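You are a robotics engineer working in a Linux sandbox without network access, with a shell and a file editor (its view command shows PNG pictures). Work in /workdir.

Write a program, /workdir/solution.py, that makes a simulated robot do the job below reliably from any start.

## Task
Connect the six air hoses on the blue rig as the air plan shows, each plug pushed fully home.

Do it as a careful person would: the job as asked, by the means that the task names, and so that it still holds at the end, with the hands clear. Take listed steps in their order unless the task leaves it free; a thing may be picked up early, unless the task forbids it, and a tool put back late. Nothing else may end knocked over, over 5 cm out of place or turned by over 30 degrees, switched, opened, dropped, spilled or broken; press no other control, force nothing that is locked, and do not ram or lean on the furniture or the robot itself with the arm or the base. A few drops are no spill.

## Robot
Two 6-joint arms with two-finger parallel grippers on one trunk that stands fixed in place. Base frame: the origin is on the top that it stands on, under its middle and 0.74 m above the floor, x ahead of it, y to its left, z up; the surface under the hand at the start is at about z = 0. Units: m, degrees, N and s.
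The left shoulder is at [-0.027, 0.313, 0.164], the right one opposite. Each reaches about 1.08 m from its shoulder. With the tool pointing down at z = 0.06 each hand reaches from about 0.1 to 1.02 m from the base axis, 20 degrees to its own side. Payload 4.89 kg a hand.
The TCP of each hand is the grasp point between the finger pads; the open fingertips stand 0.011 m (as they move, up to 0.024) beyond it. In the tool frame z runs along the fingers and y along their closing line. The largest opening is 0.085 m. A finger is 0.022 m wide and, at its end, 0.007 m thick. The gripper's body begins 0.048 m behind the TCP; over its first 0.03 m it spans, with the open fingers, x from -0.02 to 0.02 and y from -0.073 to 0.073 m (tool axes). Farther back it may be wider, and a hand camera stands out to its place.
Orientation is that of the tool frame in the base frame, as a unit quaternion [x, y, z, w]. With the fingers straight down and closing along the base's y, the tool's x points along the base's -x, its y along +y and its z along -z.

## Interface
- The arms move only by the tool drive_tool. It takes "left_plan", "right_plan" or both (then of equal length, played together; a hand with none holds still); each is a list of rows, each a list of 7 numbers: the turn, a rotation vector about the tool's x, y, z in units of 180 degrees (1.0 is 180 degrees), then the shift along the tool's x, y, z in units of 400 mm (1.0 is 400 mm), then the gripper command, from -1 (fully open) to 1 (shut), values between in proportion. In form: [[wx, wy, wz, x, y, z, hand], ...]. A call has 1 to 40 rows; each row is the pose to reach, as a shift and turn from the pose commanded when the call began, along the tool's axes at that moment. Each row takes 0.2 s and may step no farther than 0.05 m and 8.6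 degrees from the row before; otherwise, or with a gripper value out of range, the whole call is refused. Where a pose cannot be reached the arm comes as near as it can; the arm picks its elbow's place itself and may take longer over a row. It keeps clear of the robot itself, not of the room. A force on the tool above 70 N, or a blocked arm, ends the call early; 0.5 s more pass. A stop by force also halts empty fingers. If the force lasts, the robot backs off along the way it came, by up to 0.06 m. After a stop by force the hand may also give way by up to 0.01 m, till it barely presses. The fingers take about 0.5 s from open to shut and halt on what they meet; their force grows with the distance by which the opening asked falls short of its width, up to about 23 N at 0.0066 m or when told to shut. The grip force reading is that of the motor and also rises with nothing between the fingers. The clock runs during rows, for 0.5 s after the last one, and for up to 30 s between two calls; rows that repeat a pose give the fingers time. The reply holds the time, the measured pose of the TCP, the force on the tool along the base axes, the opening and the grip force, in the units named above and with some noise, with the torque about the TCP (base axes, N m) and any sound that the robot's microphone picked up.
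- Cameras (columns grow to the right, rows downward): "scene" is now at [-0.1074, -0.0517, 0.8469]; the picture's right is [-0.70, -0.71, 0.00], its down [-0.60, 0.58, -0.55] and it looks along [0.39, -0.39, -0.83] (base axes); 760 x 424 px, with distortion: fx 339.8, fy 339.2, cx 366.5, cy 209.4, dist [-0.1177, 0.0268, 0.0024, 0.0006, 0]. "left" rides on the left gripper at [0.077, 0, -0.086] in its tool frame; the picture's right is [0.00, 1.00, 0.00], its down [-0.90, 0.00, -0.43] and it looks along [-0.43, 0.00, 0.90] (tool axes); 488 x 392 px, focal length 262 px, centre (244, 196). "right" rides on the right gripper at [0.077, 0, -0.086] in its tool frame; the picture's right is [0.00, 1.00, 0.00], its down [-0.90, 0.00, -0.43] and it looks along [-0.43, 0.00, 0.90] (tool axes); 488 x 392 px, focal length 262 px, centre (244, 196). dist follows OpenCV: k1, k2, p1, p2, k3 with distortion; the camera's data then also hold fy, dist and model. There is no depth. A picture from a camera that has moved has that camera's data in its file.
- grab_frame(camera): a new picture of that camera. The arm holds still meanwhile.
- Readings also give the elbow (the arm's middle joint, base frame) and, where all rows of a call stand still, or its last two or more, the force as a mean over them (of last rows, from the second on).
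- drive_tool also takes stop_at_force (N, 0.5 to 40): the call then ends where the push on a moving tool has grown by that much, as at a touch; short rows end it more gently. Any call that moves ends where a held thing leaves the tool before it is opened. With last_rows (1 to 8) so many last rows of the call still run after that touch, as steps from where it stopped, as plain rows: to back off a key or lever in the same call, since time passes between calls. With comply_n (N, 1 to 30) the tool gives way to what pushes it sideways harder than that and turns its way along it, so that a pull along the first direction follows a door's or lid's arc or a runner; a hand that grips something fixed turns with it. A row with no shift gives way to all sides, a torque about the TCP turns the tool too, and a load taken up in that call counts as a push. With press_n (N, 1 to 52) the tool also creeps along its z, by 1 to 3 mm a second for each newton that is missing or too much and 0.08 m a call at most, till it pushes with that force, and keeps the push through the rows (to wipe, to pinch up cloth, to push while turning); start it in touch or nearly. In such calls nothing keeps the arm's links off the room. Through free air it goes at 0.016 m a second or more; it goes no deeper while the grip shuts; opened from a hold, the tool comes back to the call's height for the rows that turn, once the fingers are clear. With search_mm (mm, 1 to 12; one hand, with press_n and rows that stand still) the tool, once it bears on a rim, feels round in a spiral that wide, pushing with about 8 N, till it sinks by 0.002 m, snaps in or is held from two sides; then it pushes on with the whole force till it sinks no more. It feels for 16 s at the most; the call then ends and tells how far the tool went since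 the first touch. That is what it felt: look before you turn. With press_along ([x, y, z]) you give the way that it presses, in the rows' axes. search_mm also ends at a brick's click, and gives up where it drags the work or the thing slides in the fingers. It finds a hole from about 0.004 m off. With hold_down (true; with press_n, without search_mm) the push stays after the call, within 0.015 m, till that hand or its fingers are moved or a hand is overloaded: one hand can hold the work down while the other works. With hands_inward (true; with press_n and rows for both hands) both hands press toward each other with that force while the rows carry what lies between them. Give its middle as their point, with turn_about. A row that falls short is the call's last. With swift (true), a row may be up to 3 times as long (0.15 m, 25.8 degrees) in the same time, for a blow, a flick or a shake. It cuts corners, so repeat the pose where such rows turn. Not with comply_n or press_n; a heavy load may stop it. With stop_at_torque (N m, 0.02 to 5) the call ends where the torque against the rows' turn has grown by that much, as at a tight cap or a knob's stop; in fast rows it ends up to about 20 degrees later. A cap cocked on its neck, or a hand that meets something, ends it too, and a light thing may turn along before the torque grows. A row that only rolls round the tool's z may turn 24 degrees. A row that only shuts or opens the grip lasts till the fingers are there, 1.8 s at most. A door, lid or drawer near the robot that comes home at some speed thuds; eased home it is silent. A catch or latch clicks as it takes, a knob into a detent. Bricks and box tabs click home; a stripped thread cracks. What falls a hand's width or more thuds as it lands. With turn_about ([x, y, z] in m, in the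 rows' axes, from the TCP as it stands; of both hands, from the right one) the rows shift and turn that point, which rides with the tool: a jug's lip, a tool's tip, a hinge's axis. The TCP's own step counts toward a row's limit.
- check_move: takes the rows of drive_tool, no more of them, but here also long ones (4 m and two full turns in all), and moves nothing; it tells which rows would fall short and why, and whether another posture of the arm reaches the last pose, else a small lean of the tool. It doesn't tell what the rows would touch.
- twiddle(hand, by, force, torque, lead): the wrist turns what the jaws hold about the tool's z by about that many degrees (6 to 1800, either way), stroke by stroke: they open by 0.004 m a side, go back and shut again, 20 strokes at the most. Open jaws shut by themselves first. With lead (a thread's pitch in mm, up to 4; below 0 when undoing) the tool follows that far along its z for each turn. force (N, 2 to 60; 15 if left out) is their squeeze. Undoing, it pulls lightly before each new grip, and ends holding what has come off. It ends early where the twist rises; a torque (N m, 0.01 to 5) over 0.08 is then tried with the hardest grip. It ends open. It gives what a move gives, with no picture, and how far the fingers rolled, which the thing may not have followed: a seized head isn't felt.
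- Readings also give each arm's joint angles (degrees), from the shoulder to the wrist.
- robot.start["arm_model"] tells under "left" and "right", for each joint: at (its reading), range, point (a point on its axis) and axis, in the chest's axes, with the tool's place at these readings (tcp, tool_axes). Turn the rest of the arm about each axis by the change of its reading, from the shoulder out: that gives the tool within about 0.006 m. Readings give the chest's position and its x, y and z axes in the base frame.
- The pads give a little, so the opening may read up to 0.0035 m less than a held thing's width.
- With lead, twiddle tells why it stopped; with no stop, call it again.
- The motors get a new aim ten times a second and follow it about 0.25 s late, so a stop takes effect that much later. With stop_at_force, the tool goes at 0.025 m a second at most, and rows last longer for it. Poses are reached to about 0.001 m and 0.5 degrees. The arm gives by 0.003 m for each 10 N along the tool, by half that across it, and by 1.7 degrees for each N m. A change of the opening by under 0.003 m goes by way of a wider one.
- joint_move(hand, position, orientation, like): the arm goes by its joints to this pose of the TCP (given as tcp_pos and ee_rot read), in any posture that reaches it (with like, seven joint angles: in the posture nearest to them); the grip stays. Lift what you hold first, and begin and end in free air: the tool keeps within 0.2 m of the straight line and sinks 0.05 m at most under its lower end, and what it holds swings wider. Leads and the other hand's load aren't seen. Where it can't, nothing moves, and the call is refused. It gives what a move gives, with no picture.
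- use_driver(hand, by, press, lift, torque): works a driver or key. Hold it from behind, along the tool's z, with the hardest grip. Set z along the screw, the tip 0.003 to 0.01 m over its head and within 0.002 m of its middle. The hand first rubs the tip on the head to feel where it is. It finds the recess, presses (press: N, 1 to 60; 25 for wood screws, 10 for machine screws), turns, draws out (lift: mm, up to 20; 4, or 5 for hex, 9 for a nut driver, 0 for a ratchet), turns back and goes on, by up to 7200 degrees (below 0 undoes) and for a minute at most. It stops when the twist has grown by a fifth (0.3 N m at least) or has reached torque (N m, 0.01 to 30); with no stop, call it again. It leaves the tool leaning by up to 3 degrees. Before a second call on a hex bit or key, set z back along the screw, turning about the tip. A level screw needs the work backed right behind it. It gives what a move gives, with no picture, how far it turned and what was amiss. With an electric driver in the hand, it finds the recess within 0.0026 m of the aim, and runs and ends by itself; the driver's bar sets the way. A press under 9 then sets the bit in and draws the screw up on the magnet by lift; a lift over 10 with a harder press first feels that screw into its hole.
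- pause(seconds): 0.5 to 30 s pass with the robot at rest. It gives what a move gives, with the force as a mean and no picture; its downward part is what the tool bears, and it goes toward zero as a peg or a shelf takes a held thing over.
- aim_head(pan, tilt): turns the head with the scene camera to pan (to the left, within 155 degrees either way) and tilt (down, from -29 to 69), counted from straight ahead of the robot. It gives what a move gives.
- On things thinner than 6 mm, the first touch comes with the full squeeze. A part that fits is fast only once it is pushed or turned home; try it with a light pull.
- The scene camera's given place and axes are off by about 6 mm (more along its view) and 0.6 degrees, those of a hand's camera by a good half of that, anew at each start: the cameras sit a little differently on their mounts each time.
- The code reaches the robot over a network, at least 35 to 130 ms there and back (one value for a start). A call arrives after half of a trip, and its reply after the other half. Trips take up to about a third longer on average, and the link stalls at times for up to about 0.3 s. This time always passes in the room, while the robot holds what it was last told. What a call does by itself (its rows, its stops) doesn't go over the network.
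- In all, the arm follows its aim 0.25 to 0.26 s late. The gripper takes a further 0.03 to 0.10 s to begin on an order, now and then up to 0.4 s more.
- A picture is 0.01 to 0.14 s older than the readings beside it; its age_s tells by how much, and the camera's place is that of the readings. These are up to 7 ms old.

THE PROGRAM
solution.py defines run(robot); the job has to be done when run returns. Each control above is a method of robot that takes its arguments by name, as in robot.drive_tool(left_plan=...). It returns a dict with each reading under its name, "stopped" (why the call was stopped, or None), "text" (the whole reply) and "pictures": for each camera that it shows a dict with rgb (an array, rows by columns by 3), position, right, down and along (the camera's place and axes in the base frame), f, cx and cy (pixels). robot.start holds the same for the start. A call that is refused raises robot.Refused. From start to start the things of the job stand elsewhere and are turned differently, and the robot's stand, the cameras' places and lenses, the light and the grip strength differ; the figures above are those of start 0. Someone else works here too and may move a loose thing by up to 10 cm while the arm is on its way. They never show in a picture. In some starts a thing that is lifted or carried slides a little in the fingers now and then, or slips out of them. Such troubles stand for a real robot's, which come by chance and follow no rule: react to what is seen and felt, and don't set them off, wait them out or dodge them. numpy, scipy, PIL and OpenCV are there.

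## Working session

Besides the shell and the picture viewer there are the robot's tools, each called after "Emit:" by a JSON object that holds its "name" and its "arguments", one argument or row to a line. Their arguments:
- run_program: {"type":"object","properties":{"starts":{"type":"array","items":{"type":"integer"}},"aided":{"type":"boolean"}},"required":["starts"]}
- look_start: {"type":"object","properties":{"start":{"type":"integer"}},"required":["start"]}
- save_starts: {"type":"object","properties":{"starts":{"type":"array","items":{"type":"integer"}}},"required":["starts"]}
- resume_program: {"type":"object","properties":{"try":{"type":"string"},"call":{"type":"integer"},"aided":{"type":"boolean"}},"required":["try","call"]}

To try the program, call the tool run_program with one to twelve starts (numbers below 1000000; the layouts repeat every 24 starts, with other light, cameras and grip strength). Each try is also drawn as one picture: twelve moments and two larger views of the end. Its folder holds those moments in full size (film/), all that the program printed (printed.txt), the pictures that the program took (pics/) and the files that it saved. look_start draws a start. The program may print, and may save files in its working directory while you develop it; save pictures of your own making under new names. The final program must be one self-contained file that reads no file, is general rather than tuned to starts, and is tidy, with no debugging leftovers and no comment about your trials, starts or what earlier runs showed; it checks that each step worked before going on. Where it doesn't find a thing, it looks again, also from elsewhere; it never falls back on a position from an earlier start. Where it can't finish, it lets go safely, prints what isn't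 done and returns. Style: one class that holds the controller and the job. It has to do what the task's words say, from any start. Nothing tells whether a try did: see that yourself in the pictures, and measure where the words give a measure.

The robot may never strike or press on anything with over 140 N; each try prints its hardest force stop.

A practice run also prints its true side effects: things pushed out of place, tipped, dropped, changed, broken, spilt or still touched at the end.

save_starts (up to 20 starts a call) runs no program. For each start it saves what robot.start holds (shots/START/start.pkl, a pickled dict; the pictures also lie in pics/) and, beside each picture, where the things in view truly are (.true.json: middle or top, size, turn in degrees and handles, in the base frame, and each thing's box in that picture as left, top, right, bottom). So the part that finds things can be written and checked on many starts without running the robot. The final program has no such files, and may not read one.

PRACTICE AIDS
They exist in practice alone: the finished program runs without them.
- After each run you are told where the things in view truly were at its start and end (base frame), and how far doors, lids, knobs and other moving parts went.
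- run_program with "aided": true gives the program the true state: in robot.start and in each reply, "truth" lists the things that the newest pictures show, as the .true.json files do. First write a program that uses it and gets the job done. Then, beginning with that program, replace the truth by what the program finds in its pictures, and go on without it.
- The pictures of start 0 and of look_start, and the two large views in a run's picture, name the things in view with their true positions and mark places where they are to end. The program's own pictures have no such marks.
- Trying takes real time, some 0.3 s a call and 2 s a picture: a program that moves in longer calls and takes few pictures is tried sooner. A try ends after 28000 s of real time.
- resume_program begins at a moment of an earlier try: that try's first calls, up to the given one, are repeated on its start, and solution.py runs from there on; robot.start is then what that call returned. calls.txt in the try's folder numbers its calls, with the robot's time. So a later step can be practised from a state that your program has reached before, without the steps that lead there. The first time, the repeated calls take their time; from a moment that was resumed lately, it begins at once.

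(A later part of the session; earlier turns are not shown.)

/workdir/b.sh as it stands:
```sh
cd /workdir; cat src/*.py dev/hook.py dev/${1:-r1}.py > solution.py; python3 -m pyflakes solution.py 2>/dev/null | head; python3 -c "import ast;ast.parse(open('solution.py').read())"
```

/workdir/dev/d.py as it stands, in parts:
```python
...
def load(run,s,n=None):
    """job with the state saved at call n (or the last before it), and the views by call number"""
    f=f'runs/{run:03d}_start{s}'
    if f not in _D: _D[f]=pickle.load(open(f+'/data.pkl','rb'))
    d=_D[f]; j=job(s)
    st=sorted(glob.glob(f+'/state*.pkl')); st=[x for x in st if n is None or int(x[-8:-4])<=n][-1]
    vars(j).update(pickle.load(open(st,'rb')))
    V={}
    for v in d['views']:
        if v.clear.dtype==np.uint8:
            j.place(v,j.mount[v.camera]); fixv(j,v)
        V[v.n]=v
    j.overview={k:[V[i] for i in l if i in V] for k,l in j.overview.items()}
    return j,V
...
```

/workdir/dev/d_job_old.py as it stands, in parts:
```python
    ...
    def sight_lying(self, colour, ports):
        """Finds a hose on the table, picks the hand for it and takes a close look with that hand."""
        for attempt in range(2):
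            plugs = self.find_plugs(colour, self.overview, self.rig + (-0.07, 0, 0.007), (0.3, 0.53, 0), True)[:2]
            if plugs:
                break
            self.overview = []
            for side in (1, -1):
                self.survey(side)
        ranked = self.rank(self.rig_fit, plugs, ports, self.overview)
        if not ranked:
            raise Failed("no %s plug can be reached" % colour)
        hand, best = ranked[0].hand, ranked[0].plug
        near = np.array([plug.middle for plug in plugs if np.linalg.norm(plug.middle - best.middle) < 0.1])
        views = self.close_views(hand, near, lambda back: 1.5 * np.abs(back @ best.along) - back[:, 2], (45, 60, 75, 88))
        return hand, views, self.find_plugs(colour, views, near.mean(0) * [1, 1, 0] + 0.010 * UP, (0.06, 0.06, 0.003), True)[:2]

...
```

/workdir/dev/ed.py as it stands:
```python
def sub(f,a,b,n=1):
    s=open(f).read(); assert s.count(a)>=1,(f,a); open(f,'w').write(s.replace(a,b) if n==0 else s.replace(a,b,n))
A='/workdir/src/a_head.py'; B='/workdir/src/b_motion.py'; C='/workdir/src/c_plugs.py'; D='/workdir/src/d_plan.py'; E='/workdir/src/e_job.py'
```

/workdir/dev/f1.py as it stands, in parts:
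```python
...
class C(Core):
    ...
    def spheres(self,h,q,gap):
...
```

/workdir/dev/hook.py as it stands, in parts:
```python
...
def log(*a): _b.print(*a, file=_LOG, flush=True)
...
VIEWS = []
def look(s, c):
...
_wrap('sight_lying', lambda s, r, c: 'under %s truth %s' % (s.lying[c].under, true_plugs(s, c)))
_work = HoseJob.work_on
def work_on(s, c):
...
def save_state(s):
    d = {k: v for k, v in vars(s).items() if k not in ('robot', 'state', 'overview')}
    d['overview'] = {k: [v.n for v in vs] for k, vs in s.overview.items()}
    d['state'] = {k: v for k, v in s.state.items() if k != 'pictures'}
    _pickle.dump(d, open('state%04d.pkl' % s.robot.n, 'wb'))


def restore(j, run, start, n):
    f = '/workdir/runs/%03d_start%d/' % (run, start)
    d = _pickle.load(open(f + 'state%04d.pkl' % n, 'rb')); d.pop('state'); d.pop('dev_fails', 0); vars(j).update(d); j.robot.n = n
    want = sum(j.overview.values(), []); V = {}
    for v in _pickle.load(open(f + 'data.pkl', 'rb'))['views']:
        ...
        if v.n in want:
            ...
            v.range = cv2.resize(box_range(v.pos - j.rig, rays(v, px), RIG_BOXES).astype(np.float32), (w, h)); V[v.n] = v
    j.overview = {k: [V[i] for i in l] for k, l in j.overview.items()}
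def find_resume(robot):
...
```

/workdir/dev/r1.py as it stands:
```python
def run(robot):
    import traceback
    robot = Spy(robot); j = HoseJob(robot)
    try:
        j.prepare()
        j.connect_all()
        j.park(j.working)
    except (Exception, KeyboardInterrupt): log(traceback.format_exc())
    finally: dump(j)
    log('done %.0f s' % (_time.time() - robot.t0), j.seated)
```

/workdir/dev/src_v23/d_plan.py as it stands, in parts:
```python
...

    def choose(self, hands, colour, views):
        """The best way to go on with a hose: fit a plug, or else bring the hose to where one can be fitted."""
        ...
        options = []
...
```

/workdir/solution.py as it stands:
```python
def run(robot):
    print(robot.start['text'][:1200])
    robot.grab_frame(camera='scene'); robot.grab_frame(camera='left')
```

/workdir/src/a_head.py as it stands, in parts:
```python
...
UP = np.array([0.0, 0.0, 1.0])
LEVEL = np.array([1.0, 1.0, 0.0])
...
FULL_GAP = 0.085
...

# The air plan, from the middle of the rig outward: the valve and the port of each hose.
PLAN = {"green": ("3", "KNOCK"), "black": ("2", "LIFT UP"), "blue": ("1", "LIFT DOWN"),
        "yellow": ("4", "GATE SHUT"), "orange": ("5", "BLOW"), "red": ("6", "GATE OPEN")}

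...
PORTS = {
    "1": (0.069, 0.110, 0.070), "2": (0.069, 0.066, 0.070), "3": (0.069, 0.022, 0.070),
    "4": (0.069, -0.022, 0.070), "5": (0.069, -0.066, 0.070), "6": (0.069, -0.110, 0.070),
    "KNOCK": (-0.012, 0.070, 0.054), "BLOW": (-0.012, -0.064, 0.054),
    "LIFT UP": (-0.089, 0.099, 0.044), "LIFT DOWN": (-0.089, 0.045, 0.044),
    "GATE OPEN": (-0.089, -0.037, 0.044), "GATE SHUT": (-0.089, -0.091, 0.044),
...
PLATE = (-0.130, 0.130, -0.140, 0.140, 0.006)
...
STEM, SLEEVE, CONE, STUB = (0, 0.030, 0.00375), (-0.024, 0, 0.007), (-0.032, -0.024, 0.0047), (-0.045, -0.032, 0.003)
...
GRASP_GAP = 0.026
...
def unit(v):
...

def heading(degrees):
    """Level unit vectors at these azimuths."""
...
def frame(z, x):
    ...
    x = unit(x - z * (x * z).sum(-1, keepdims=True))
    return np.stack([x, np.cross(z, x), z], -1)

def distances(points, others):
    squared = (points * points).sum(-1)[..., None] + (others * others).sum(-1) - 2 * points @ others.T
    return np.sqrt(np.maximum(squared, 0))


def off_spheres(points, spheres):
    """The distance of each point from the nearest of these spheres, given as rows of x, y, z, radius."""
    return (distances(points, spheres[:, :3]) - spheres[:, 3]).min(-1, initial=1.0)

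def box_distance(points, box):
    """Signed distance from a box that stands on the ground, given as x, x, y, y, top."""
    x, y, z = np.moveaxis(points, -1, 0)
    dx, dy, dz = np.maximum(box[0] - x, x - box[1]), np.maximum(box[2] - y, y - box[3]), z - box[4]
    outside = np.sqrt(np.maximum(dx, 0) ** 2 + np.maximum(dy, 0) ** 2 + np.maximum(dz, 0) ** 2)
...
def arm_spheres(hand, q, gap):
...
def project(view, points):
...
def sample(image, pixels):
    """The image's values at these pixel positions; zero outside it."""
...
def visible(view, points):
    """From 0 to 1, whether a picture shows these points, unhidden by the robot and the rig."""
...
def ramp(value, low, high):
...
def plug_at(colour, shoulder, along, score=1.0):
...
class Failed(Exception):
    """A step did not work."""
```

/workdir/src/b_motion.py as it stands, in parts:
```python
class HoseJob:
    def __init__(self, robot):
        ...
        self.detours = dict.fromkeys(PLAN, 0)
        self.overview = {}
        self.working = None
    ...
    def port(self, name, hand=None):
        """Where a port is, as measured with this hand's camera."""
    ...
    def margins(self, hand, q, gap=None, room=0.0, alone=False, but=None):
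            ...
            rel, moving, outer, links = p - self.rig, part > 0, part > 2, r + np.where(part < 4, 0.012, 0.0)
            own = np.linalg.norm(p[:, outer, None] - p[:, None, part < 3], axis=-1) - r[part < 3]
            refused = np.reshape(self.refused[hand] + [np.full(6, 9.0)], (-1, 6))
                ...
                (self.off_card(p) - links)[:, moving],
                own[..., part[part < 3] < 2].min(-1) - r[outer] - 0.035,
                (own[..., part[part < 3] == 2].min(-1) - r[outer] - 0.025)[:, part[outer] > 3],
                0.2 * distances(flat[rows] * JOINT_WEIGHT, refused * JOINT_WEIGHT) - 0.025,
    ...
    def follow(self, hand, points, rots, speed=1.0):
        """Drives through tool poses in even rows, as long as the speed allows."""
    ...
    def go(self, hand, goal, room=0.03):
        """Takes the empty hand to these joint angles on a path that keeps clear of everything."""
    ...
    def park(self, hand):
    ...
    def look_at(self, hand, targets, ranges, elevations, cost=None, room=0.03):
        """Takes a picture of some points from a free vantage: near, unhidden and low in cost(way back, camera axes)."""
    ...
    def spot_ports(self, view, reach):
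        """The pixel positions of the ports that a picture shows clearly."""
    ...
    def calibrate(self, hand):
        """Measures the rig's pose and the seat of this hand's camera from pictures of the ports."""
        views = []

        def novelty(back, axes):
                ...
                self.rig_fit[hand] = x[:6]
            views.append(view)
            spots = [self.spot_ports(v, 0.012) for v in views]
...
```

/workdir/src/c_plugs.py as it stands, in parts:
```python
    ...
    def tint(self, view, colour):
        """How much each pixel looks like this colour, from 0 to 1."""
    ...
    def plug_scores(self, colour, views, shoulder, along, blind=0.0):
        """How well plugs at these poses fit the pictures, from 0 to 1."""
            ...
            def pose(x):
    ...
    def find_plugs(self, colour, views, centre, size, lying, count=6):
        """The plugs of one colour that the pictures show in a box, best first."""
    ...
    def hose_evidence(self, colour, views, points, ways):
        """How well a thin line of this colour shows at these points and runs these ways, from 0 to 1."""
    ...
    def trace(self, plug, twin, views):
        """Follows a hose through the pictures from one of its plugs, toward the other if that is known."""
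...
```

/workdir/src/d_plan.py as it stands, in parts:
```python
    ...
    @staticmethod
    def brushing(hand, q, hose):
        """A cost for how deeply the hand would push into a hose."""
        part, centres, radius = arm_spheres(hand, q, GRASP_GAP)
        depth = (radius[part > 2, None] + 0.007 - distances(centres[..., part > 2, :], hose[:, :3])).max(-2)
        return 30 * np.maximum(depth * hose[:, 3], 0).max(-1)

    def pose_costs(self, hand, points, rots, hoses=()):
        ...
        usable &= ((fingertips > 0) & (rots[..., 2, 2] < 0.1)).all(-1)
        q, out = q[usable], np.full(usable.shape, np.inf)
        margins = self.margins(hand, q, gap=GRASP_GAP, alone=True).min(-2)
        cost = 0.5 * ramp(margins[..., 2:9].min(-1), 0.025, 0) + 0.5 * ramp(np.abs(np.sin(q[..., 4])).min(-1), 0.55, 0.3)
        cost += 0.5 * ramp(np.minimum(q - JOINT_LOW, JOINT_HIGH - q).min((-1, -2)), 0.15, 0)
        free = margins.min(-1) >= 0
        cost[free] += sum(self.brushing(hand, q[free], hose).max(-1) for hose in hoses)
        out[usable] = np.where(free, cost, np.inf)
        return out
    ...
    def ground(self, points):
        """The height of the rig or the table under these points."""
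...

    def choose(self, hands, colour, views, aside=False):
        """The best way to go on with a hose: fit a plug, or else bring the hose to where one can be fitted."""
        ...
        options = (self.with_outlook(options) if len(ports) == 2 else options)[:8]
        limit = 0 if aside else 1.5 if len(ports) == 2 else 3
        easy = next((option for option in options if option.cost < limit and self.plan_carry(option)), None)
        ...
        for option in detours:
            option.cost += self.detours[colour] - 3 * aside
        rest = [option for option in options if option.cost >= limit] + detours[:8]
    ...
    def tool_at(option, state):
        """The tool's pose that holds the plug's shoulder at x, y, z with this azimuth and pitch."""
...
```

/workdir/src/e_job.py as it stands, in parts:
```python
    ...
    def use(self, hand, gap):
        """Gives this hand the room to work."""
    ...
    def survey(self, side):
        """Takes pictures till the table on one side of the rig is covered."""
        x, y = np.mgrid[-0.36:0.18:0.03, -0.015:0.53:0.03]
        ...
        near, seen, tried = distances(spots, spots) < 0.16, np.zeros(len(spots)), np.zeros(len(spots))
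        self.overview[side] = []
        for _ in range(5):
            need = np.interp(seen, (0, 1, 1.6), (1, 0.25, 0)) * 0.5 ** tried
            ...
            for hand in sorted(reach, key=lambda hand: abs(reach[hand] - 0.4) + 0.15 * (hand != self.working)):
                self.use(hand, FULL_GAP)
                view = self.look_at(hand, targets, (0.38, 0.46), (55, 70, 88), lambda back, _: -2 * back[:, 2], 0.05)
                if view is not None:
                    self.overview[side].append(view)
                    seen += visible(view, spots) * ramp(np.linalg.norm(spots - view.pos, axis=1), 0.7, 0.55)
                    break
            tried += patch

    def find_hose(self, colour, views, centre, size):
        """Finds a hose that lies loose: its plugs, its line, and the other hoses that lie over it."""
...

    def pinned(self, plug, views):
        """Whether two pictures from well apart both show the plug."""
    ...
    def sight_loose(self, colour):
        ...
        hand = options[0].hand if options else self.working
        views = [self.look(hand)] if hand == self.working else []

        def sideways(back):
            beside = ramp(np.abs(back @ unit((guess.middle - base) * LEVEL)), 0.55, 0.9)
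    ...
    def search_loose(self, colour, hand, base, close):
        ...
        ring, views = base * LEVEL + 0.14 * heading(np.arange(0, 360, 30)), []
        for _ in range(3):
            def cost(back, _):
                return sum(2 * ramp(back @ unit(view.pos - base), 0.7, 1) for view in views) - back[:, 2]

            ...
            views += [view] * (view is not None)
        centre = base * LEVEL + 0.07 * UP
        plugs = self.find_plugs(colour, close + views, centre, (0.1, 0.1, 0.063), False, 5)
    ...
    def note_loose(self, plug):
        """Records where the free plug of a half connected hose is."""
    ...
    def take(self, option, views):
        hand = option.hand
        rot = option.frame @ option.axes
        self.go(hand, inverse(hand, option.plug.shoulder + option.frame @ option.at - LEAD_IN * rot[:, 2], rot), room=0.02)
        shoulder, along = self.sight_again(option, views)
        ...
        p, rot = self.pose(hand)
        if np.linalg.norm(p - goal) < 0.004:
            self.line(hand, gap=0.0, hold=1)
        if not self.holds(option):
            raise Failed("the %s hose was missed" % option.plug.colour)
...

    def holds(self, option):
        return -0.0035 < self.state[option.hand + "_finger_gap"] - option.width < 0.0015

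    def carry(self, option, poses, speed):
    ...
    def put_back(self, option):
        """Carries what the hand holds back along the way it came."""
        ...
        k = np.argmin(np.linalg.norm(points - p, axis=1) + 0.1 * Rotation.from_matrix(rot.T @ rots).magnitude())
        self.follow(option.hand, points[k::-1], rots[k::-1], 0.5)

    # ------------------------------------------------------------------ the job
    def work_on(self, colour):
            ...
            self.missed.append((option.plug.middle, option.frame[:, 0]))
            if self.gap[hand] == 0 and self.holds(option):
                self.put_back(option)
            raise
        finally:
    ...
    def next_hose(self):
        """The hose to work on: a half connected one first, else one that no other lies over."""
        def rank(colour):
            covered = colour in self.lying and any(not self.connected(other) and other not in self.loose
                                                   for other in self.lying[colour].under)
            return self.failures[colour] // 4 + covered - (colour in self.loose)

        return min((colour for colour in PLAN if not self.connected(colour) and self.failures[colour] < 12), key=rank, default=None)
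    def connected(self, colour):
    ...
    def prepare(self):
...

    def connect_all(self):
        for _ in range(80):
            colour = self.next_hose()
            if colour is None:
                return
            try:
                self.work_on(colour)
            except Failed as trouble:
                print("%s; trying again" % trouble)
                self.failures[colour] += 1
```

```bash
cd /workdir; python3 - <<'EOF'
exec(open('dev/ed.py').read())
s=open(E).read()
a=s.index("    def find_hose(self"); b=s.index("    def pinned(self")
s=s[:a]+'''    def views_round(self, hand, targets, ranges, elevations, count):
        """Pictures of a wide place from several sides."""
        self.use(hand, FULL_GAP)
        views = []

        def cost(back, _):
            return sum(2 * ramp(back @ unit(view.pos - targets.mean(0)), 0.7, 1) for view in views) - back[:, 2]

        for _ in range(count):
            view = self.look_at(hand, targets, ranges, elevations, cost, 0.04)
            views += [view] * (view is not None)
        return views

    def find_hose(self, colour, views, centre, size):
        """Finds a hose that lies loose, with its plugs and its line, and says whether it did."""
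        plugs = self.find_plugs(colour, views, centre * LEVEL + SLEEVE[2] * UP, (*size, 0), True)
        if not plugs or plugs[0].score < 0.6:
            raised = self.find_plugs(colour, views, centre * LEVEL + 0.055 * UP, (*np.minimum(size, 0.22), 0.045), False)
            plugs = raised if raised and raised[0].score > max([0.5] + [plug.score for plug in plugs]) else plugs
        if not plugs or plugs[0].score < 0.4:
            self.lying.pop(colour, None)
            return False
        plugs = plugs[:1] + [plug for plug in plugs[1:] if np.linalg.norm(plug.middle - plugs[0].middle) < 0.25][:1]
        line = self.trace(plugs[0], plugs[1] if plugs[1:] and plugs[1].score > 0.5 else None, views)
        ways = unit(np.gradient(line, axis=0))
        seen = self.hose_evidence(colour, views, line, ways)
        sure = np.minimum(maximum_filter1d(seen, 3, origin=1), maximum_filter1d(seen, 3, origin=-1)) > 0.45
        sure &= distances(line, np.array([plug.shoulder + CONE[0] * plug.along for plug in plugs])).min(-1) > 0.009
        outline = [point + way * shift for point, way in zip(line[sure], ways[sure]) for shift in (-0.003, 0, 0.003)]
        outline = np.array(outline + [plug.shoulder + t * plug.along for plug in plugs if plug.score > 0.5 or plug is plugs[0]
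                                      for t in np.r_[-0.021:-0.002:0.003, 0.004:0.03:0.003]])
        self.lying[colour] = SimpleNamespace(plugs=plugs, line=line, ways=ways, seen=minimum_filter1d(seen, 3),
                                             outline=outline, under=[])
        return True

    def note_crossings(self, colour, views):
        """Records which hoses hide a bit of this one, in the pictures that look at that bit from most nearly above."""
        hose = self.lying[colour]
        weights = np.array([visible(view, hose.outline) * unit(view.pos - hose.outline)[:, 2] ** 8 for view in views])

        def share(name):
            like = [sample(self.tint(view, name), project(view, hose.outline)) for view in views]
            return (weights * like).sum(0) / (weights.sum(0) + 0.02)

        hose.under = [name for name, other in self.lying.items() if name != colour and np.any(
            (share(name) - share(colour) > 0.7) & (distances(hose.outline, other.outline).min(-1) < 0.025))]

    def find_hoses(self):
        """Surveys the table and the rig and finds all hoses that still lie there."""
        first, second = (1, -1) if self.working == "left" else (-1, 1)
        self.overview = self.survey(first) + self.survey(second)
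        self.overview += self.views_round(self.working, np.array([self.port(name) for name in PORTS]), (0.36, 0.44), (60, 85), 2)
        for colour in PLAN:
            if colour not in self.seated.values():
                self.find_hose(colour, self.overview, self.rig + (-0.04, 0.04, 0), (0.36, 0.57))
        for colour in self.lying:
            self.note_crossings(colour, self.overview)

    def close_views(self, hand, targets, preferred, elevations, views, count=2):
        """Adds pictures of a place, each from well apart of the others, till there are so many."""
        def cost(back, _):
            return preferred(back) + sum(3 * ramp(np.abs(back @ unit(view.pos - targets.mean(0))), 0.65, 0.95)
                                         for view in views)

        for _ in range(count - len(views)):
            view = self.look_at(hand, targets, (0.2, 0.25, 0.32), elevations, cost, room=0.02)
            views = views + [view] * (view is not None)
        if not views:
            raise Failed("no place to look from")
        return views

    def sight_lying(self, colour):
        """Picks the hand for a hose on the table and takes a close look with it."""
        if colour not in self.lying:
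            self.find_hoses()
        if colour not in self.lying:
            raise Failed("the %s hose was not found" % colour)
        hose, option = self.lying[colour], self.choose(self.rig_fit, colour, self.overview)
        hand, aim = (option.hand, option.plug) if option else (self.working, hose.plugs[0])
        targets = np.vstack([aim.middle] + [plug.middle for plug in hose.plugs] + [hose.outline[::len(hose.outline) // 3]])
        self.use(hand, FULL_GAP)
        views = self.close_views(hand, targets, lambda back: 1.5 * np.abs(back @ aim.along) - back[:, 2], (45, 60, 75, 88), [])
        if not self.find_hose(colour, views, hose.plugs[0].middle, (0.15, 0.15)):
            raise Failed("the %s hose is not where it was" % colour)
        self.note_crossings(colour, views)
        return hand, views

'''+s[b:]
open(E,'w').write(s)
sub(E,'''        self.overview[side] = []
''','''        views = []
''')
sub(E,'self.overview[side].append(view)','views.append(view)')
sub(E,'''            tried += patch
''','''            tried += patch
        return views
''')
sub(E,'"""Takes pictures till the table on one side of the rig is covered."""','"""Pictures that cover the table on one side of the rig."""')
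sub(A,'self.overview = {}','self.overview = []')
sub(E,'''        views = [self.look(hand)] if hand == self.working else []
''','''        views = [self.look(hand)] if hand == self.working else []
        self.use(hand, GRASP_GAP)
''')
s=open(E).read()
a=s.index("        self.use(hand, FULL_GAP)\n        ring, views"); b=s.index("        centre = base * LEVEL + 0.07")
s=s[:a]+'''        ring = base * LEVEL + 0.14 * heading(np.arange(0, 360, 30)) + 0.02 * UP
        views = self.views_round(hand, ring, (0.4, 0.46), (50, 65, 85), 3)
'''+s[b:]
open(E,'w').write(s)
sub(E,'''        hand = option.hand
        rot = option.frame @ option.axes
        self.go(''','''        """Goes in to grip, and records how the thing sits in the fingers."""
        hand, rot, loosely = option.hand, option.frame @ option.axes, option.first and not option.port
        self.use(hand, GRASP_GAP)
        self.go(''')
sub(E,'''        if np.linalg.norm(p - goal) < 0.004:
            self.line(hand, gap=0.0, hold=1)
''','''        if np.linalg.norm(p - goal) < (0.015 if loosely else 0.004):
            self.line(hand, gap=0.0, hold=1)
        if loosely and self.grips(hand):
            option.width = self.state[hand + "_finger_gap"]
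''')
sub(E,'''    def holds(self, option):
        return -0.0035 < self.state[option.hand + "_finger_gap"] - option.width < 0.0015
''','''    def grips(self, hand):
        return self.gap[hand] == 0 and self.state[hand + "_finger_gap"] > 0.002

    def holds(self, option):
        """Whether the fingers have what they were meant to take; a hose that is only moved may slide in them."""
        excess = self.state[option.hand + "_finger_gap"] - option.width
        return self.grips(option.hand) and (-0.0035 < excess < 0.0015 or option.first and not option.port)
''')
sub(E,'''        if loosely and self.grips(hand):
            option.width = self.state[hand + "_finger_gap"]
''','')
sub(E,'''        for _ in range(3):
            self.carry(option, self.tool_at(option, np.r_[home + (STEM[1] + 0.004) * UP, azimuth, 0][None]), 0.15)
''','''        for shift in (0, 0.006, -0.006, 0.012, -0.012):
            above = home + (STEM[1] + 0.005) * UP + shift * heading(np.degrees(azimuth))
            self.carry(option, self.tool_at(option, np.r_[above, azimuth, 0][None]), 0.15)
''')
sub(E,'''        self.follow(option.hand, points[k::-1], rots[k::-1], 0.5)
''','''        near = min(np.argmax(points[:, 2] > points[0, 2] + 0.025), k)
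        if self.follow(option.hand, points[near:k + 1][::-1], rots[near:k + 1][::-1], 0.5):
            self.line(option.hand, points[0] - 0.004 * UP, step=0.005, stop_at_force=4)
''')
sub(E,'''            if self.gap[hand] == 0 and self.holds(option):
                self.put_back(option)
''','''            if self.grips(hand) and np.linalg.norm(self.pose(hand)[0] - option.plug.middle) > 0.025:
                self.put_back(option)
''')
sub(E,'''            covered = colour in self.lying and any(not self.connected(other) and other not in self.loose
                                                   for other in self.lying[colour].under)
            return self.failures[colour] // 4 + covered - (colour in self.loose)
''','''            hose = self.lying.get(colour)
            covered = hose is not None and any(name in self.lying for name in hose.under)
            on_rig = hose is not None and (self.ground(hose.outline) > PLATE[4]).sum() > 5
            return self.failures[colour] // 4 + covered - 0.5 * on_rig - 2 * (colour in self.loose)
''')
sub(E,'"""The hose to work on: a half connected one first, else one that no other lies over."""','"""The hose to work on: first a half connected one, then those that lie on the rig or on other hoses."""')
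s=open(E).read()
a=s.index("    def connect_all(self)")
s=s[:a]+'''    def connect_all(self):
        for _ in range(80):
            colour = self.next_hose()
            if colour is None:
                return
            try:
                self.work_on(colour)
            except (Failed, self.robot.Refused) as trouble:
                print("%s; trying again" % trouble)
                self.failures[colour] += 1

    def inspect(self):
        """Looks the plugs over; one that stands too high or has left its port counts as not connected any more."""
        hand, rises = self.working, np.arange(0.001, 0.032, 0.002)
        views = self.views_round(hand, np.array([self.port(name) for name in PORTS]), (0.3, 0.37), (35, 50), 3)
        empty = [name for view in views for name in self.spot_ports(view, 0.003)]
        for name, colour in list(self.seated.items()):
            shoulders = self.port(name, hand) + rises[:, None] * UP
            scores = self.plug_scores(colour, views, shoulders, 0 * shoulders - UP)
            if scores[:2].max() < (0.25 if name in empty else scores.max() - 0.3):
                print("the %s plug is not home in port %s" % (colour, name))
                del self.seated[name]
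                self.loose.pop(colour, None)
                self.hoses.pop(colour, None)
                if colour in self.seated.values():
                    self.note_loose(plug_at(colour, shoulders[scores.argmax()], -UP))

    def run(self):
        try:
            self.prepare()
            for _ in range(3):
                self.connect_all()
                self.inspect()
                if self.next_hose() is None:
                    break
        except (Failed, self.robot.Refused) as trouble:
            print("giving up: %s" % trouble)
        for hand in self.parking:
            try:
                self.park(hand)
            except (Failed, self.robot.Refused) as trouble:
                print("the %s arm is not parked: %s" % (hand, trouble))
        left = [colour for colour in PLAN if not self.connected(colour)]
        print("not connected: " + ", ".join(left) if left else "all six hoses are connected")


def run(robot):
    HoseJob(robot).run()
'''
open(E,'w').write(s)
sub(D,'def choose(self, hands, colour, views, aside=False)','def choose(self, hands, colour, views)')
sub(D,'limit = 0 if aside else 1.5','limit = 1.5')
sub(D,' - 3 * aside','')
sub(A,'''# The air plan, from the middle of the rig outward: the valve and the port of each hose.
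PLAN = {"green": ("3", "KNOCK"), "black": ("2", "LIFT UP"), "blue": ("1", "LIFT DOWN"),
        "yellow": ("4", "GATE SHUT"), "orange": ("5", "BLOW"), "red": ("6", "GATE OPEN")}''','''# The air plan: the valve and the port of each hose, in the order that leaves the hand the most room.
PLAN = {"orange": ("5", "BLOW"), "yellow": ("4", "GATE SHUT"), "red": ("6", "GATE OPEN"),
        "green": ("3", "KNOCK"), "blue": ("1", "LIFT DOWN"), "black": ("2", "LIFT UP")}''')
H='/workdir/dev/hook.py'
sub(H,"d['overview'] = {k: [v.n for v in vs] for k, vs in s.overview.items()}","d['overview'] = [v.n for v in s.overview]")
sub(H,"want = sum(j.overview.values(), [])","want = j.overview")
sub(H,"j.overview = {k: [V[i] for i in l] for k, l in j.overview.items()}","j.overview = [V[i] for i in j.overview]")
sub(H,"_work = HoseJob.work_on","""_inspect = HoseJob.inspect
def inspect(s):
    log('== inspect #%d' % s.robot.n); save_state(s); n = len(VIEWS); seated = dict(s.seated); _inspect(s)
    log('CHECK', [k for k in seated if k not in s.seated], 'views', [v.n for v in VIEWS[n:]])
HoseJob.inspect = inspect
def print(*a): log('PRINT', *a); _b.print(*a)
_work = HoseJob.work_on""")
sub('/workdir/dev/d.py',"j.overview={k:[V[i] for i in l if i in V] for k,l in j.overview.items()}","j.overview=[V[i] for i in (sum(j.overview.values(),[]) if isinstance(j.overview,dict) else j.overview) if i in V]")
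sub('/workdir/dev/r1.py',"""        j.prepare()
        j.connect_all()
        j.park(j.working)
""","        j.run()\n")
EOF
sh b.sh; python3 dev/o4.py 1 | sed -n '/order8\|order13\|order12\|order14/,+24p' | head -80
```

```text
Traceback (most recent call last):
  File "<stdin>", line 102, in <module>
  File "<string>", line 2, in sub
AssertionError: ('/workdir/src/a_head.py', 'self.overview = {}')
```

```bash
cd /workdir; python3 - <<'EOF'
exec(open('dev/ed.py').read())
sub(B,'self.overview = {}','self.overview = []')
sub(E,'''        views = [self.look(hand)] if hand == self.working else []
''','''        views = [self.look(hand)] if hand == self.working else []
        self.use(hand, GRASP_GAP)
''')
s=open(E).read()
a=s.index("        self.use(hand, FULL_GAP)\n        ring, views"); b=s.index("        centre = base * LEVEL + 0.07")
s=s[:a]+'''        ring = base * LEVEL + 0.14 * heading(np.arange(0, 360, 30)) + 0.02 * UP
        views = self.views_round(hand, ring, (0.4, 0.46), (50, 65, 85), 3)
'''+s[b:]
open(E,'w').write(s)
sub(E,'''        hand = option.hand
        rot = option.frame @ option.axes
        self.go(''','''        """Goes in to grip, and records how the thing sits in the fingers."""
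        hand, rot = option.hand, option.frame @ option.axes
        self.use(hand, GRASP_GAP)
        self.go(''')
sub(E,'''        if np.linalg.norm(p - goal) < 0.004:
''','''        if np.linalg.norm(p - goal) < (0.015 if option.first and not option.port else 0.004):
''')
sub(E,'''    def holds(self, option):
        return -0.0035 < self.state[option.hand + "_finger_gap"] - option.width < 0.0015
''','''    def grips(self, hand):
        return self.gap[hand] == 0 and self.state[hand + "_finger_gap"] > 0.002

    def holds(self, option):
        """Whether the fingers have what they were meant to take; any grip does for a hose that is only moved."""
        excess = self.state[option.hand + "_finger_gap"] - option.width
        return self.grips(option.hand) and (-0.0035 < excess < 0.0015 or option.first and not option.port)
''')
sub(E,'''        for _ in range(3):
            self.carry(option, self.tool_at(option, np.r_[home + (STEM[1] + 0.004) * UP, azimuth, 0][None]), 0.15)
''','''        for shift in (0, 0.006, -0.006, 0.012, -0.012):
            above = home + (STEM[1] + 0.005) * UP + shift * heading(np.degrees(azimuth))
            self.carry(option, self.tool_at(option, np.r_[above, azimuth, 0][None]), 0.15)
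''')
sub(E,'''        self.follow(option.hand, points[k::-1], rots[k::-1], 0.5)
''','''        near = min(np.argmax(points[:, 2] > points[0, 2] + 0.025), k)
        if self.follow(option.hand, points[near:k + 1][::-1], rots[near:k + 1][::-1], 0.5):
            self.line(option.hand, points[0] - 0.006 * UP, step=0.005, stop_at_force=4)
''')
sub(E,'''            if self.gap[hand] == 0 and self.holds(option):
                self.put_back(option)
''','''            if self.grips(hand) and np.linalg.norm(self.pose(hand)[0] - option.plug.middle) > 0.025:
                self.put_back(option)
''')
sub(E,'''            covered = colour in self.lying and any(not self.connected(other) and other not in self.loose
                                                   for other in self.lying[colour].under)
            return self.failures[colour] // 4 + covered - (colour in self.loose)
''','''            hose = self.lying.get(colour)
            covered = hose is not None and any(name in self.lying for name in hose.under)
            on_rig = hose is not None and (self.ground(hose.outline) > PLATE[4]).sum() > 5
            return self.failures[colour] // 4 + covered - 0.5 * on_rig - 2 * (colour in self.loose)
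''')
sub(E,'"""The hose to work on: a half connected one first, else one that no other lies over."""','"""The hose to work on: first a half connected one, then one on the rig, and none that another lies over."""')
s=open(E).read()
a=s.index("    def connect_all(self)")
s=s[:a]+'''    def connect_all(self):
        for _ in range(80):
            colour = self.next_hose()
            if colour is None:
                return
            try:
                self.work_on(colour)
            except (Failed, self.robot.Refused) as trouble:
                print("%s; trying again" % trouble)
                self.failures[colour] += 1

    def inspect(self):
        """Looks the plugs over; one that stands too high or has left its port counts as not connected any more."""
        hand, rises = self.working, np.arange(0.001, 0.032, 0.002)
        views = self.views_round(hand, np.array([self.port(name) for name in PORTS]), (0.3, 0.37), (35, 50), 3)
        empty = [name for view in views for name in self.spot_ports(view, 0.003)]
        for name, colour in list(self.seated.items()):
            shoulders = self.port(name, hand) + rises[:, None] * UP
            scores = self.plug_scores(colour, views, shoulders, 0 * shoulders - UP)
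            if scores[:2].max() < (0.25 if name in empty else scores.max() - 0.3):
                print("the %s plug is not home in port %s" % (colour, name))
                del self.seated[name]
                self.loose.pop(colour, None)
                self.hoses.pop(colour, None)
                if colour in self.seated.values():
                    self.note_loose(plug_at(colour, shoulders[scores.argmax()], -UP))

    def run(self):
        try:
            self.prepare()
            for _ in range(3):
                self.connect_all()
                self.inspect()
                if self.next_hose() is None:
                    break
        except (Failed, self.robot.Refused) as trouble:
            print("giving up: %s" % trouble)
        for hand in self.parking:
            try:
                self.park(hand)
            except (Failed, self.robot.Refused) as trouble:
                print("the %s arm is not parked: %s" % (hand, trouble))
        left = [colour for colour in PLAN if not self.connected(colour)]
        print("not connected: " + ", ".join(left) if left else "all six hoses are connected")


def run(robot):
    HoseJob(robot).run()
'''
open(E,'w').write(s)
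sub(D,'def choose(self, hands, colour, views, aside=False)','def choose(self, hands, colour, views)')
sub(D,'limit = 0 if aside else 1.5','limit = 1.5')
sub(D,' - 3 * aside','')
sub(A,'''# The air plan, from the middle of the rig outward: the valve and the port of each hose.
PLAN = {"green": ("3", "KNOCK"), "black": ("2", "LIFT UP"), "blue": ("1", "LIFT DOWN"),
        "yellow": ("4", "GATE SHUT"), "orange": ("5", "BLOW"), "red": ("6", "GATE OPEN")}''','''# The air plan: the valve and the port of each hose, in the order that leaves the hand the most room.
PLAN = {"orange": ("5", "BLOW"), "yellow": ("4", "GATE SHUT"), "red": ("6", "GATE OPEN"),
        "green": ("3", "KNOCK"), "blue": ("1", "LIFT DOWN"), "black": ("2", "LIFT UP")}''')
H='/workdir/dev/hook.py'
sub(H,"d['overview'] = {k: [v.n for v in vs] for k, vs in s.overview.items()}","d['overview'] = [v.n for v in s.overview]")
sub(H,"want = sum(j.overview.values(), [])","want = j.overview")
sub(H,"j.overview = {k: [V[i] for i in l] for k, l in j.overview.items()}","j.overview = [V[i] for i in j.overview]")
sub(H,"_work = HoseJob.work_on","""_inspect = HoseJob.inspect
def inspect(s):
    log('== inspect #%d' % s.robot.n); save_state(s); n = len(VIEWS); seated = dict(s.seated); _inspect(s)
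    log('CHECK', [k for k in seated if k not in s.seated], 'views', [v.n for v in VIEWS[n:]])
HoseJob.inspect = inspect
def print(*a): log('PRINT', *a); _b.print(*a)
_work = HoseJob.work_on""")
sub('/workdir/dev/d.py',"j.overview={k:[V[i] for i in l if i in V] for k,l in j.overview.items()}","j.overview=[V[i] for i in (sum(j.overview.values(),[]) if isinstance(j.overview,dict) else j.overview) if i in V]")
sub('/workdir/dev/r1.py',"""        j.prepare()
        j.connect_all()
        j.park(j.working)
""","        j.run()\n")
EOF
sh b.sh; cat > dev/p1.py <<'E'
exec(open('dev/d.py').read())
import cProfile,pstats
j,V=load(23,2,70); j.outlook={}; j.handy={}
pr=cProfile.Profile(time.process_time); pr.enable(); o=j.choose(j.rig_fit,'black',j.overview); pr.disable()
print(o.cost,o.hand,o.port); pstats.Stats(pr).sort_stats('cumtime').print_stats(22)
E
python3 dev/p1.py | cut -c1-130; ls tmp/*.pkl
```

```text
0.7493451859659115 right LIFT UP
         1069985 function calls in 16.379 seconds

   Ordered by: cumulative time
   List reduced from 265 to 22 due to restriction <22>

   ncalls  tottime  percall  cumtime  percall filename:lineno(function)
        1    0.001    0.001   16.379   16.379 <string>:1098(choose)
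       20    0.123    0.006   15.049    0.752 <string>:941(fittings)
      344    0.184    0.001   13.814    0.040 <string>:878(pose_costs)
        1    0.001    0.001   11.997   11.997 <string>:1088(with_outlook)
       12    0.002    0.000   11.995    1.000 <string>:930(second_cost)
      382    1.414    0.004   10.985    0.029 <string>:344(margins)
      224    0.035    0.000    6.186    0.028 <string>:893(grasp_costs)
     1586    0.808    0.001    4.685    0.003 <string>:91(off_spheres)
     2654    3.654    0.001    3.910    0.001 <string>:86(distances)
     1517    0.258    0.000    2.932    0.002 <string>:187(arm_spheres)
     1554    0.363    0.000    2.717    0.002 <string>:114(link_axes)
      386    0.014    0.000    2.135    0.006 {built-in method builtins.sum}
     1012    0.029    0.000    2.121    0.002 <string>:889(<genexpr>)
      668    0.185    0.000    2.083    0.003 <string>:871(brushing)
    24111    1.593    0.000    1.593    0.000 {method 'reduce' of 'numpy.ufunc' objects}
      677    0.287    0.000    1.416    0.002 <string>:134(inverse)
     3890    0.716    0.000    1.117    0.000 <string>:96(box_distance)
      413    0.176    0.000    1.026    0.002 <string>:337(off_rig)


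tmp/lab.pkl
tmp/order2.pkl
tmp/order21.pkl
tmp/rigs.pkl
```

```bash
cd /workdir; python3 - <<'EOF'
exec(open('dev/ed.py').read())
sub(A,'''    squared = (points * points).sum(-1)[..., None] + (others * others).sum(-1) - 2 * points @ others.T
    return np.sqrt(np.maximum(squared, 0))
''','''    """The distance of each point from each of a list of others."""
    flat = np.reshape(points, (-1, others.shape[1]))
    left = np.column_stack([-2 * others, np.ones(len(others)), np.einsum("ij,ij->i", others, others)])
    right = np.column_stack([flat, np.einsum("ij,ij->i", flat, flat), np.ones(len(flat))])
    squared = left.astype(np.float32) @ right.astype(np.float32).T
    return np.sqrt(np.abs(squared, out=squared), out=squared).T.reshape(np.shape(points)[:-1] + (len(others),))
''')
sub(A,'''    return (distances(points, spheres[:, :3]) - spheres[:, 3]).min(-1, initial=1.0)''','''    gaps = distances(points, spheres[:, :3])
    gaps -= spheres[:, 3].astype(np.float32)
    return gaps.min(-1, initial=1.0)''')
sub(A,'''def heading(degrees):''','''def cross(a, b):
    a, b = np.asarray(a), np.asarray(b)
    return a[..., [1, 2, 0]] * b[..., [2, 0, 1]] - a[..., [2, 0, 1]] * b[..., [1, 2, 0]]


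def heading(degrees):''')
for f in (A,B,C,D,E):
    s=open(f).read(); open(f,'w').write(s.replace('np.cross(','cross('))
sub(A,'x, y, z = np.moveaxis(points, -1, 0)\n    dx','x, y, z = points[..., 0], points[..., 1], points[..., 2]\n    dx')
sub(D,'''        cost[free] += sum(self.brushing(hand, q[free], hose).max(-1) for hose in hoses)
''','''        cost[free] += self.brushing(hand, q[free], hoses)
''')
sub(D,'''    def brushing(hand, q, hose):
        """A cost for how deeply the hand would push into a hose."""
        part, centres, radius = arm_spheres(hand, q, GRASP_GAP)
        depth = (radius[part > 2, None] + 0.007 - distances(centres[..., part > 2, :], hose[:, :3])).max(-2)
        return 30 * np.maximum(depth * hose[:, 3], 0).max(-1)
''','''    def brushing(hand, q, hoses):
        """For rows of joint angles, a cost for how deeply the hand would push into these hoses."""
        part, centres, radius = arm_spheres(hand, q, GRASP_GAP)
        centres, reach = centres[..., part > 2, :], np.float32(radius[part > 2, None] + 0.007)
        depths = [(reach - distances(centres, hose[:, :3])).max((-2, -3)) * hose[:, 3] for hose in hoses]
        return 30 * sum(depth.max(-1, initial=0) for depth in depths)
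''')
sub(D,'''        q, out = q[usable], np.full(usable.shape, np.inf)
''','''        q, out = q[usable], np.full(usable.shape, np.inf)
        if not usable.any():
            return out
''')
sub(B,"own = np.linalg.norm(p[:, outer, None] - p[:, None, part < 3], axis=-1) - r[part < 3]","""squares, inner = np.einsum("...i,...i", p, p), part < 3
            own = squares[:, None, outer] + squares[:, inner, None] - 2 * p[:, inner] @ p[:, outer].transpose(0, 2, 1)
            own = np.sqrt(np.abs(own)) - r[inner, None]""")
sub(B,"own[..., part[part < 3] < 2].min(-1)","own[:, part[inner] < 2].min(1)")
sub(B,"own[..., part[part < 3] == 2].min(-1)","own[:, part[inner] == 2].min(1)")
EOF
sed -i "s/sort_stats('cumtime')/sort_stats(sys.argv[1])/" dev/p1.py; python3 dev/p1.py tottime| cut -c1-130; ls tmp/*.pkl; python3 -c "
import numpy as np; np.show_config()" | grep -i "name\|thread" | head; env | grep -i thread
```

```text
0.7493327670746146 right LIFT UP
         434779 function calls in 16.740 seconds

   Ordered by: internal time
   List reduced from 266 to 22 due to restriction <22>

   ncalls  tottime  percall  cumtime  percall filename:lineno(function)
     2642    4.147    0.002    6.197    0.002 <string>:91(distances)
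      376    1.833    0.005   12.193    0.032 <string>:355(margins)
     3890    0.645    0.000    0.645    0.000 <string>:107(box_distance)
     7249    0.524    0.000    0.553    0.000 <string>:73(cross)
    18043    0.486    0.000    0.486    0.000 {method 'reduce' of 'numpy.ufunc' objects}
      413    0.374    0.001    0.910    0.002 <string>:348(off_rig)
     1218    0.362    0.000    1.172    0.001 <string>:125(link_axes)
      677    0.307    0.000    1.063    0.002 <string>:145(inverse)
     8677    0.292    0.000    0.806    0.000 {method 'min' of 'numpy.ndarray' objects}
     1586    0.249    0.000    5.607    0.004 <string>:100(off_spheres)
      344    0.226    0.001   14.577    0.042 <string>:892(pose_costs)
     5660    0.222    0.000    0.222    0.000 {built-in method numpy._core._multiarray_umath.c_einsum}
     3432    0.215    0.000    0.215    0.000 <string>:321(port)
      413    0.211    0.001    0.484    0.001 <string>:337(seated_plugs)
      917    0.198    0.000    0.198    0.000 {method 'transpose' of 'numpy.ndarray' objects}
     1181    0.194    0.000    1.344    0.001 <string>:198(arm_spheres)


tmp/lab.pkl
tmp/order2.pkl
tmp/order21.pkl
tmp/rigs.pkl
      "name": "gcc",
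      "name": "cython",
      "name": "gcc",
      "name": "scipy-openblas",
      "openblas configuration": "OpenBLAS 0.3.30  USE64BITINT DYNAMIC_ARCH NO_AFFINITY Haswell MAX_THREADS=64",
      "name": "scipy-openblas",
      "openblas configuration": "OpenBLAS 0.3.30  USE64BITINT DYNAMIC_ARCH NO_AFFINITY Haswell MAX_THREADS=64",
numpy/__config__.py:155: UserWarning: Install `pyyaml` for better output
  warnings.warn("Install `pyyaml` for better output", stacklevel=1)
```

```bash
cd /workdir; OPENBLAS_NUM_THREADS=1 python3 dev/p1.py tottime| cut -c1-130 | head -14; OPENBLAS_NUM_THREADS=1 MALLOC_MMAP_THRESHOLD_=1000000000 MALLOC_TRIM_THRESHOLD_=1000000000 python3 dev/p1.py tottime| cut -c1-130 | head -14; ls tmp/*.pkl; top -bn1 | head -12
```

```text
0.7493327670746146 right LIFT UP
         434779 function calls in 7.492 seconds

   Ordered by: internal time
   List reduced from 266 to 22 due to restriction <22>

   ncalls  tottime  percall  cumtime  percall filename:lineno(function)
      376    1.320    0.004    4.917    0.013 <string>:355(margins)
     2642    0.753    0.000    1.671    0.001 <string>:91(distances)
     3890    0.482    0.000    0.482    0.000 <string>:107(box_distance)
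    18043    0.380    0.000    0.380    0.000 {method 'reduce' of 'numpy.ufunc' objects}
     7249    0.348    0.000    0.363    0.000 <string>:73(cross)
      677    0.210    0.000    0.625    0.001 <string>:145(inverse)
0.7493327670746146 right LIFT UP
         434779 function calls in 7.129 seconds

   Ordered by: internal time
   List reduced from 266 to 22 due to restriction <22>

   ncalls  tottime  percall  cumtime  percall filename:lineno(function)
      376    1.254    0.003    4.688    0.012 <string>:355(margins)
     2642    0.709    0.000    1.596    0.001 <string>:91(distances)
     3890    0.459    0.000    0.459    0.000 <string>:107(box_distance)
    18043    0.364    0.000    0.364    0.000 {method 'reduce' of 'numpy.ufunc' objects}
     7249    0.337    0.000    0.352    0.000 <string>:73(cross)
      677    0.198    0.000    0.595    0.001 <string>:145(inverse)
tmp/lab.pkl
tmp/order2.pkl
tmp/order21.pkl
tmp/rigs.pkl
top - 22:08:39 up  3:07,  0 users,  load average: 3.04, 2.66, 2.14
Tasks: 77 total, 3 running, 74 sleep, 0 d-sleep, 0 stopped, 0 zombie
%Cpu(s): 84.4 us, 15.6 sy,  0.0 ni,  0.0 id,  0.0 wa,  0.0 hi,  0.0 si,  0.0 st 
MiB Mem :   3987.3 total,   3227.6 free,    571.2 used,    408.5 buff/cache     
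MiB Swap:      0.0 total,      0.0 free,      0.0 used.   3416.0 avail Mem 

  PID USER      PR  NI    VIRT    RES    SHR S  %CPU  %MEM     TIME+ COMMAND
 4502 agent     20   0  535744 138712  54692 R  95.6   3.4  25:06.24 python3.13
 4501 agent     20   0  533784 136820  54768 R  90.8   3.4  25:08.10 python3.13
   15 root      20   0       0      0      0 I   4.8   0.0   0:04.52 rcu_preem+
  441 root      20   0   36336  19812   5600 S   4.8   0.5   1:56.77 python3.13
    1 root      10 -10   67692  13344   9816 S   0.0   0.3   1:03.94 process_a+
```

```bash
cd /workdir; pkill -f o3.py; sed -i '1i import os; os.environ["OPENBLAS_NUM_THREADS"]="1"' dev/d.py; sh b.sh; (sleep 200; top -bn1 | head -20 > tmp/top.txt) > /dev/null 2>&1 &
```

```text
(no output)
```

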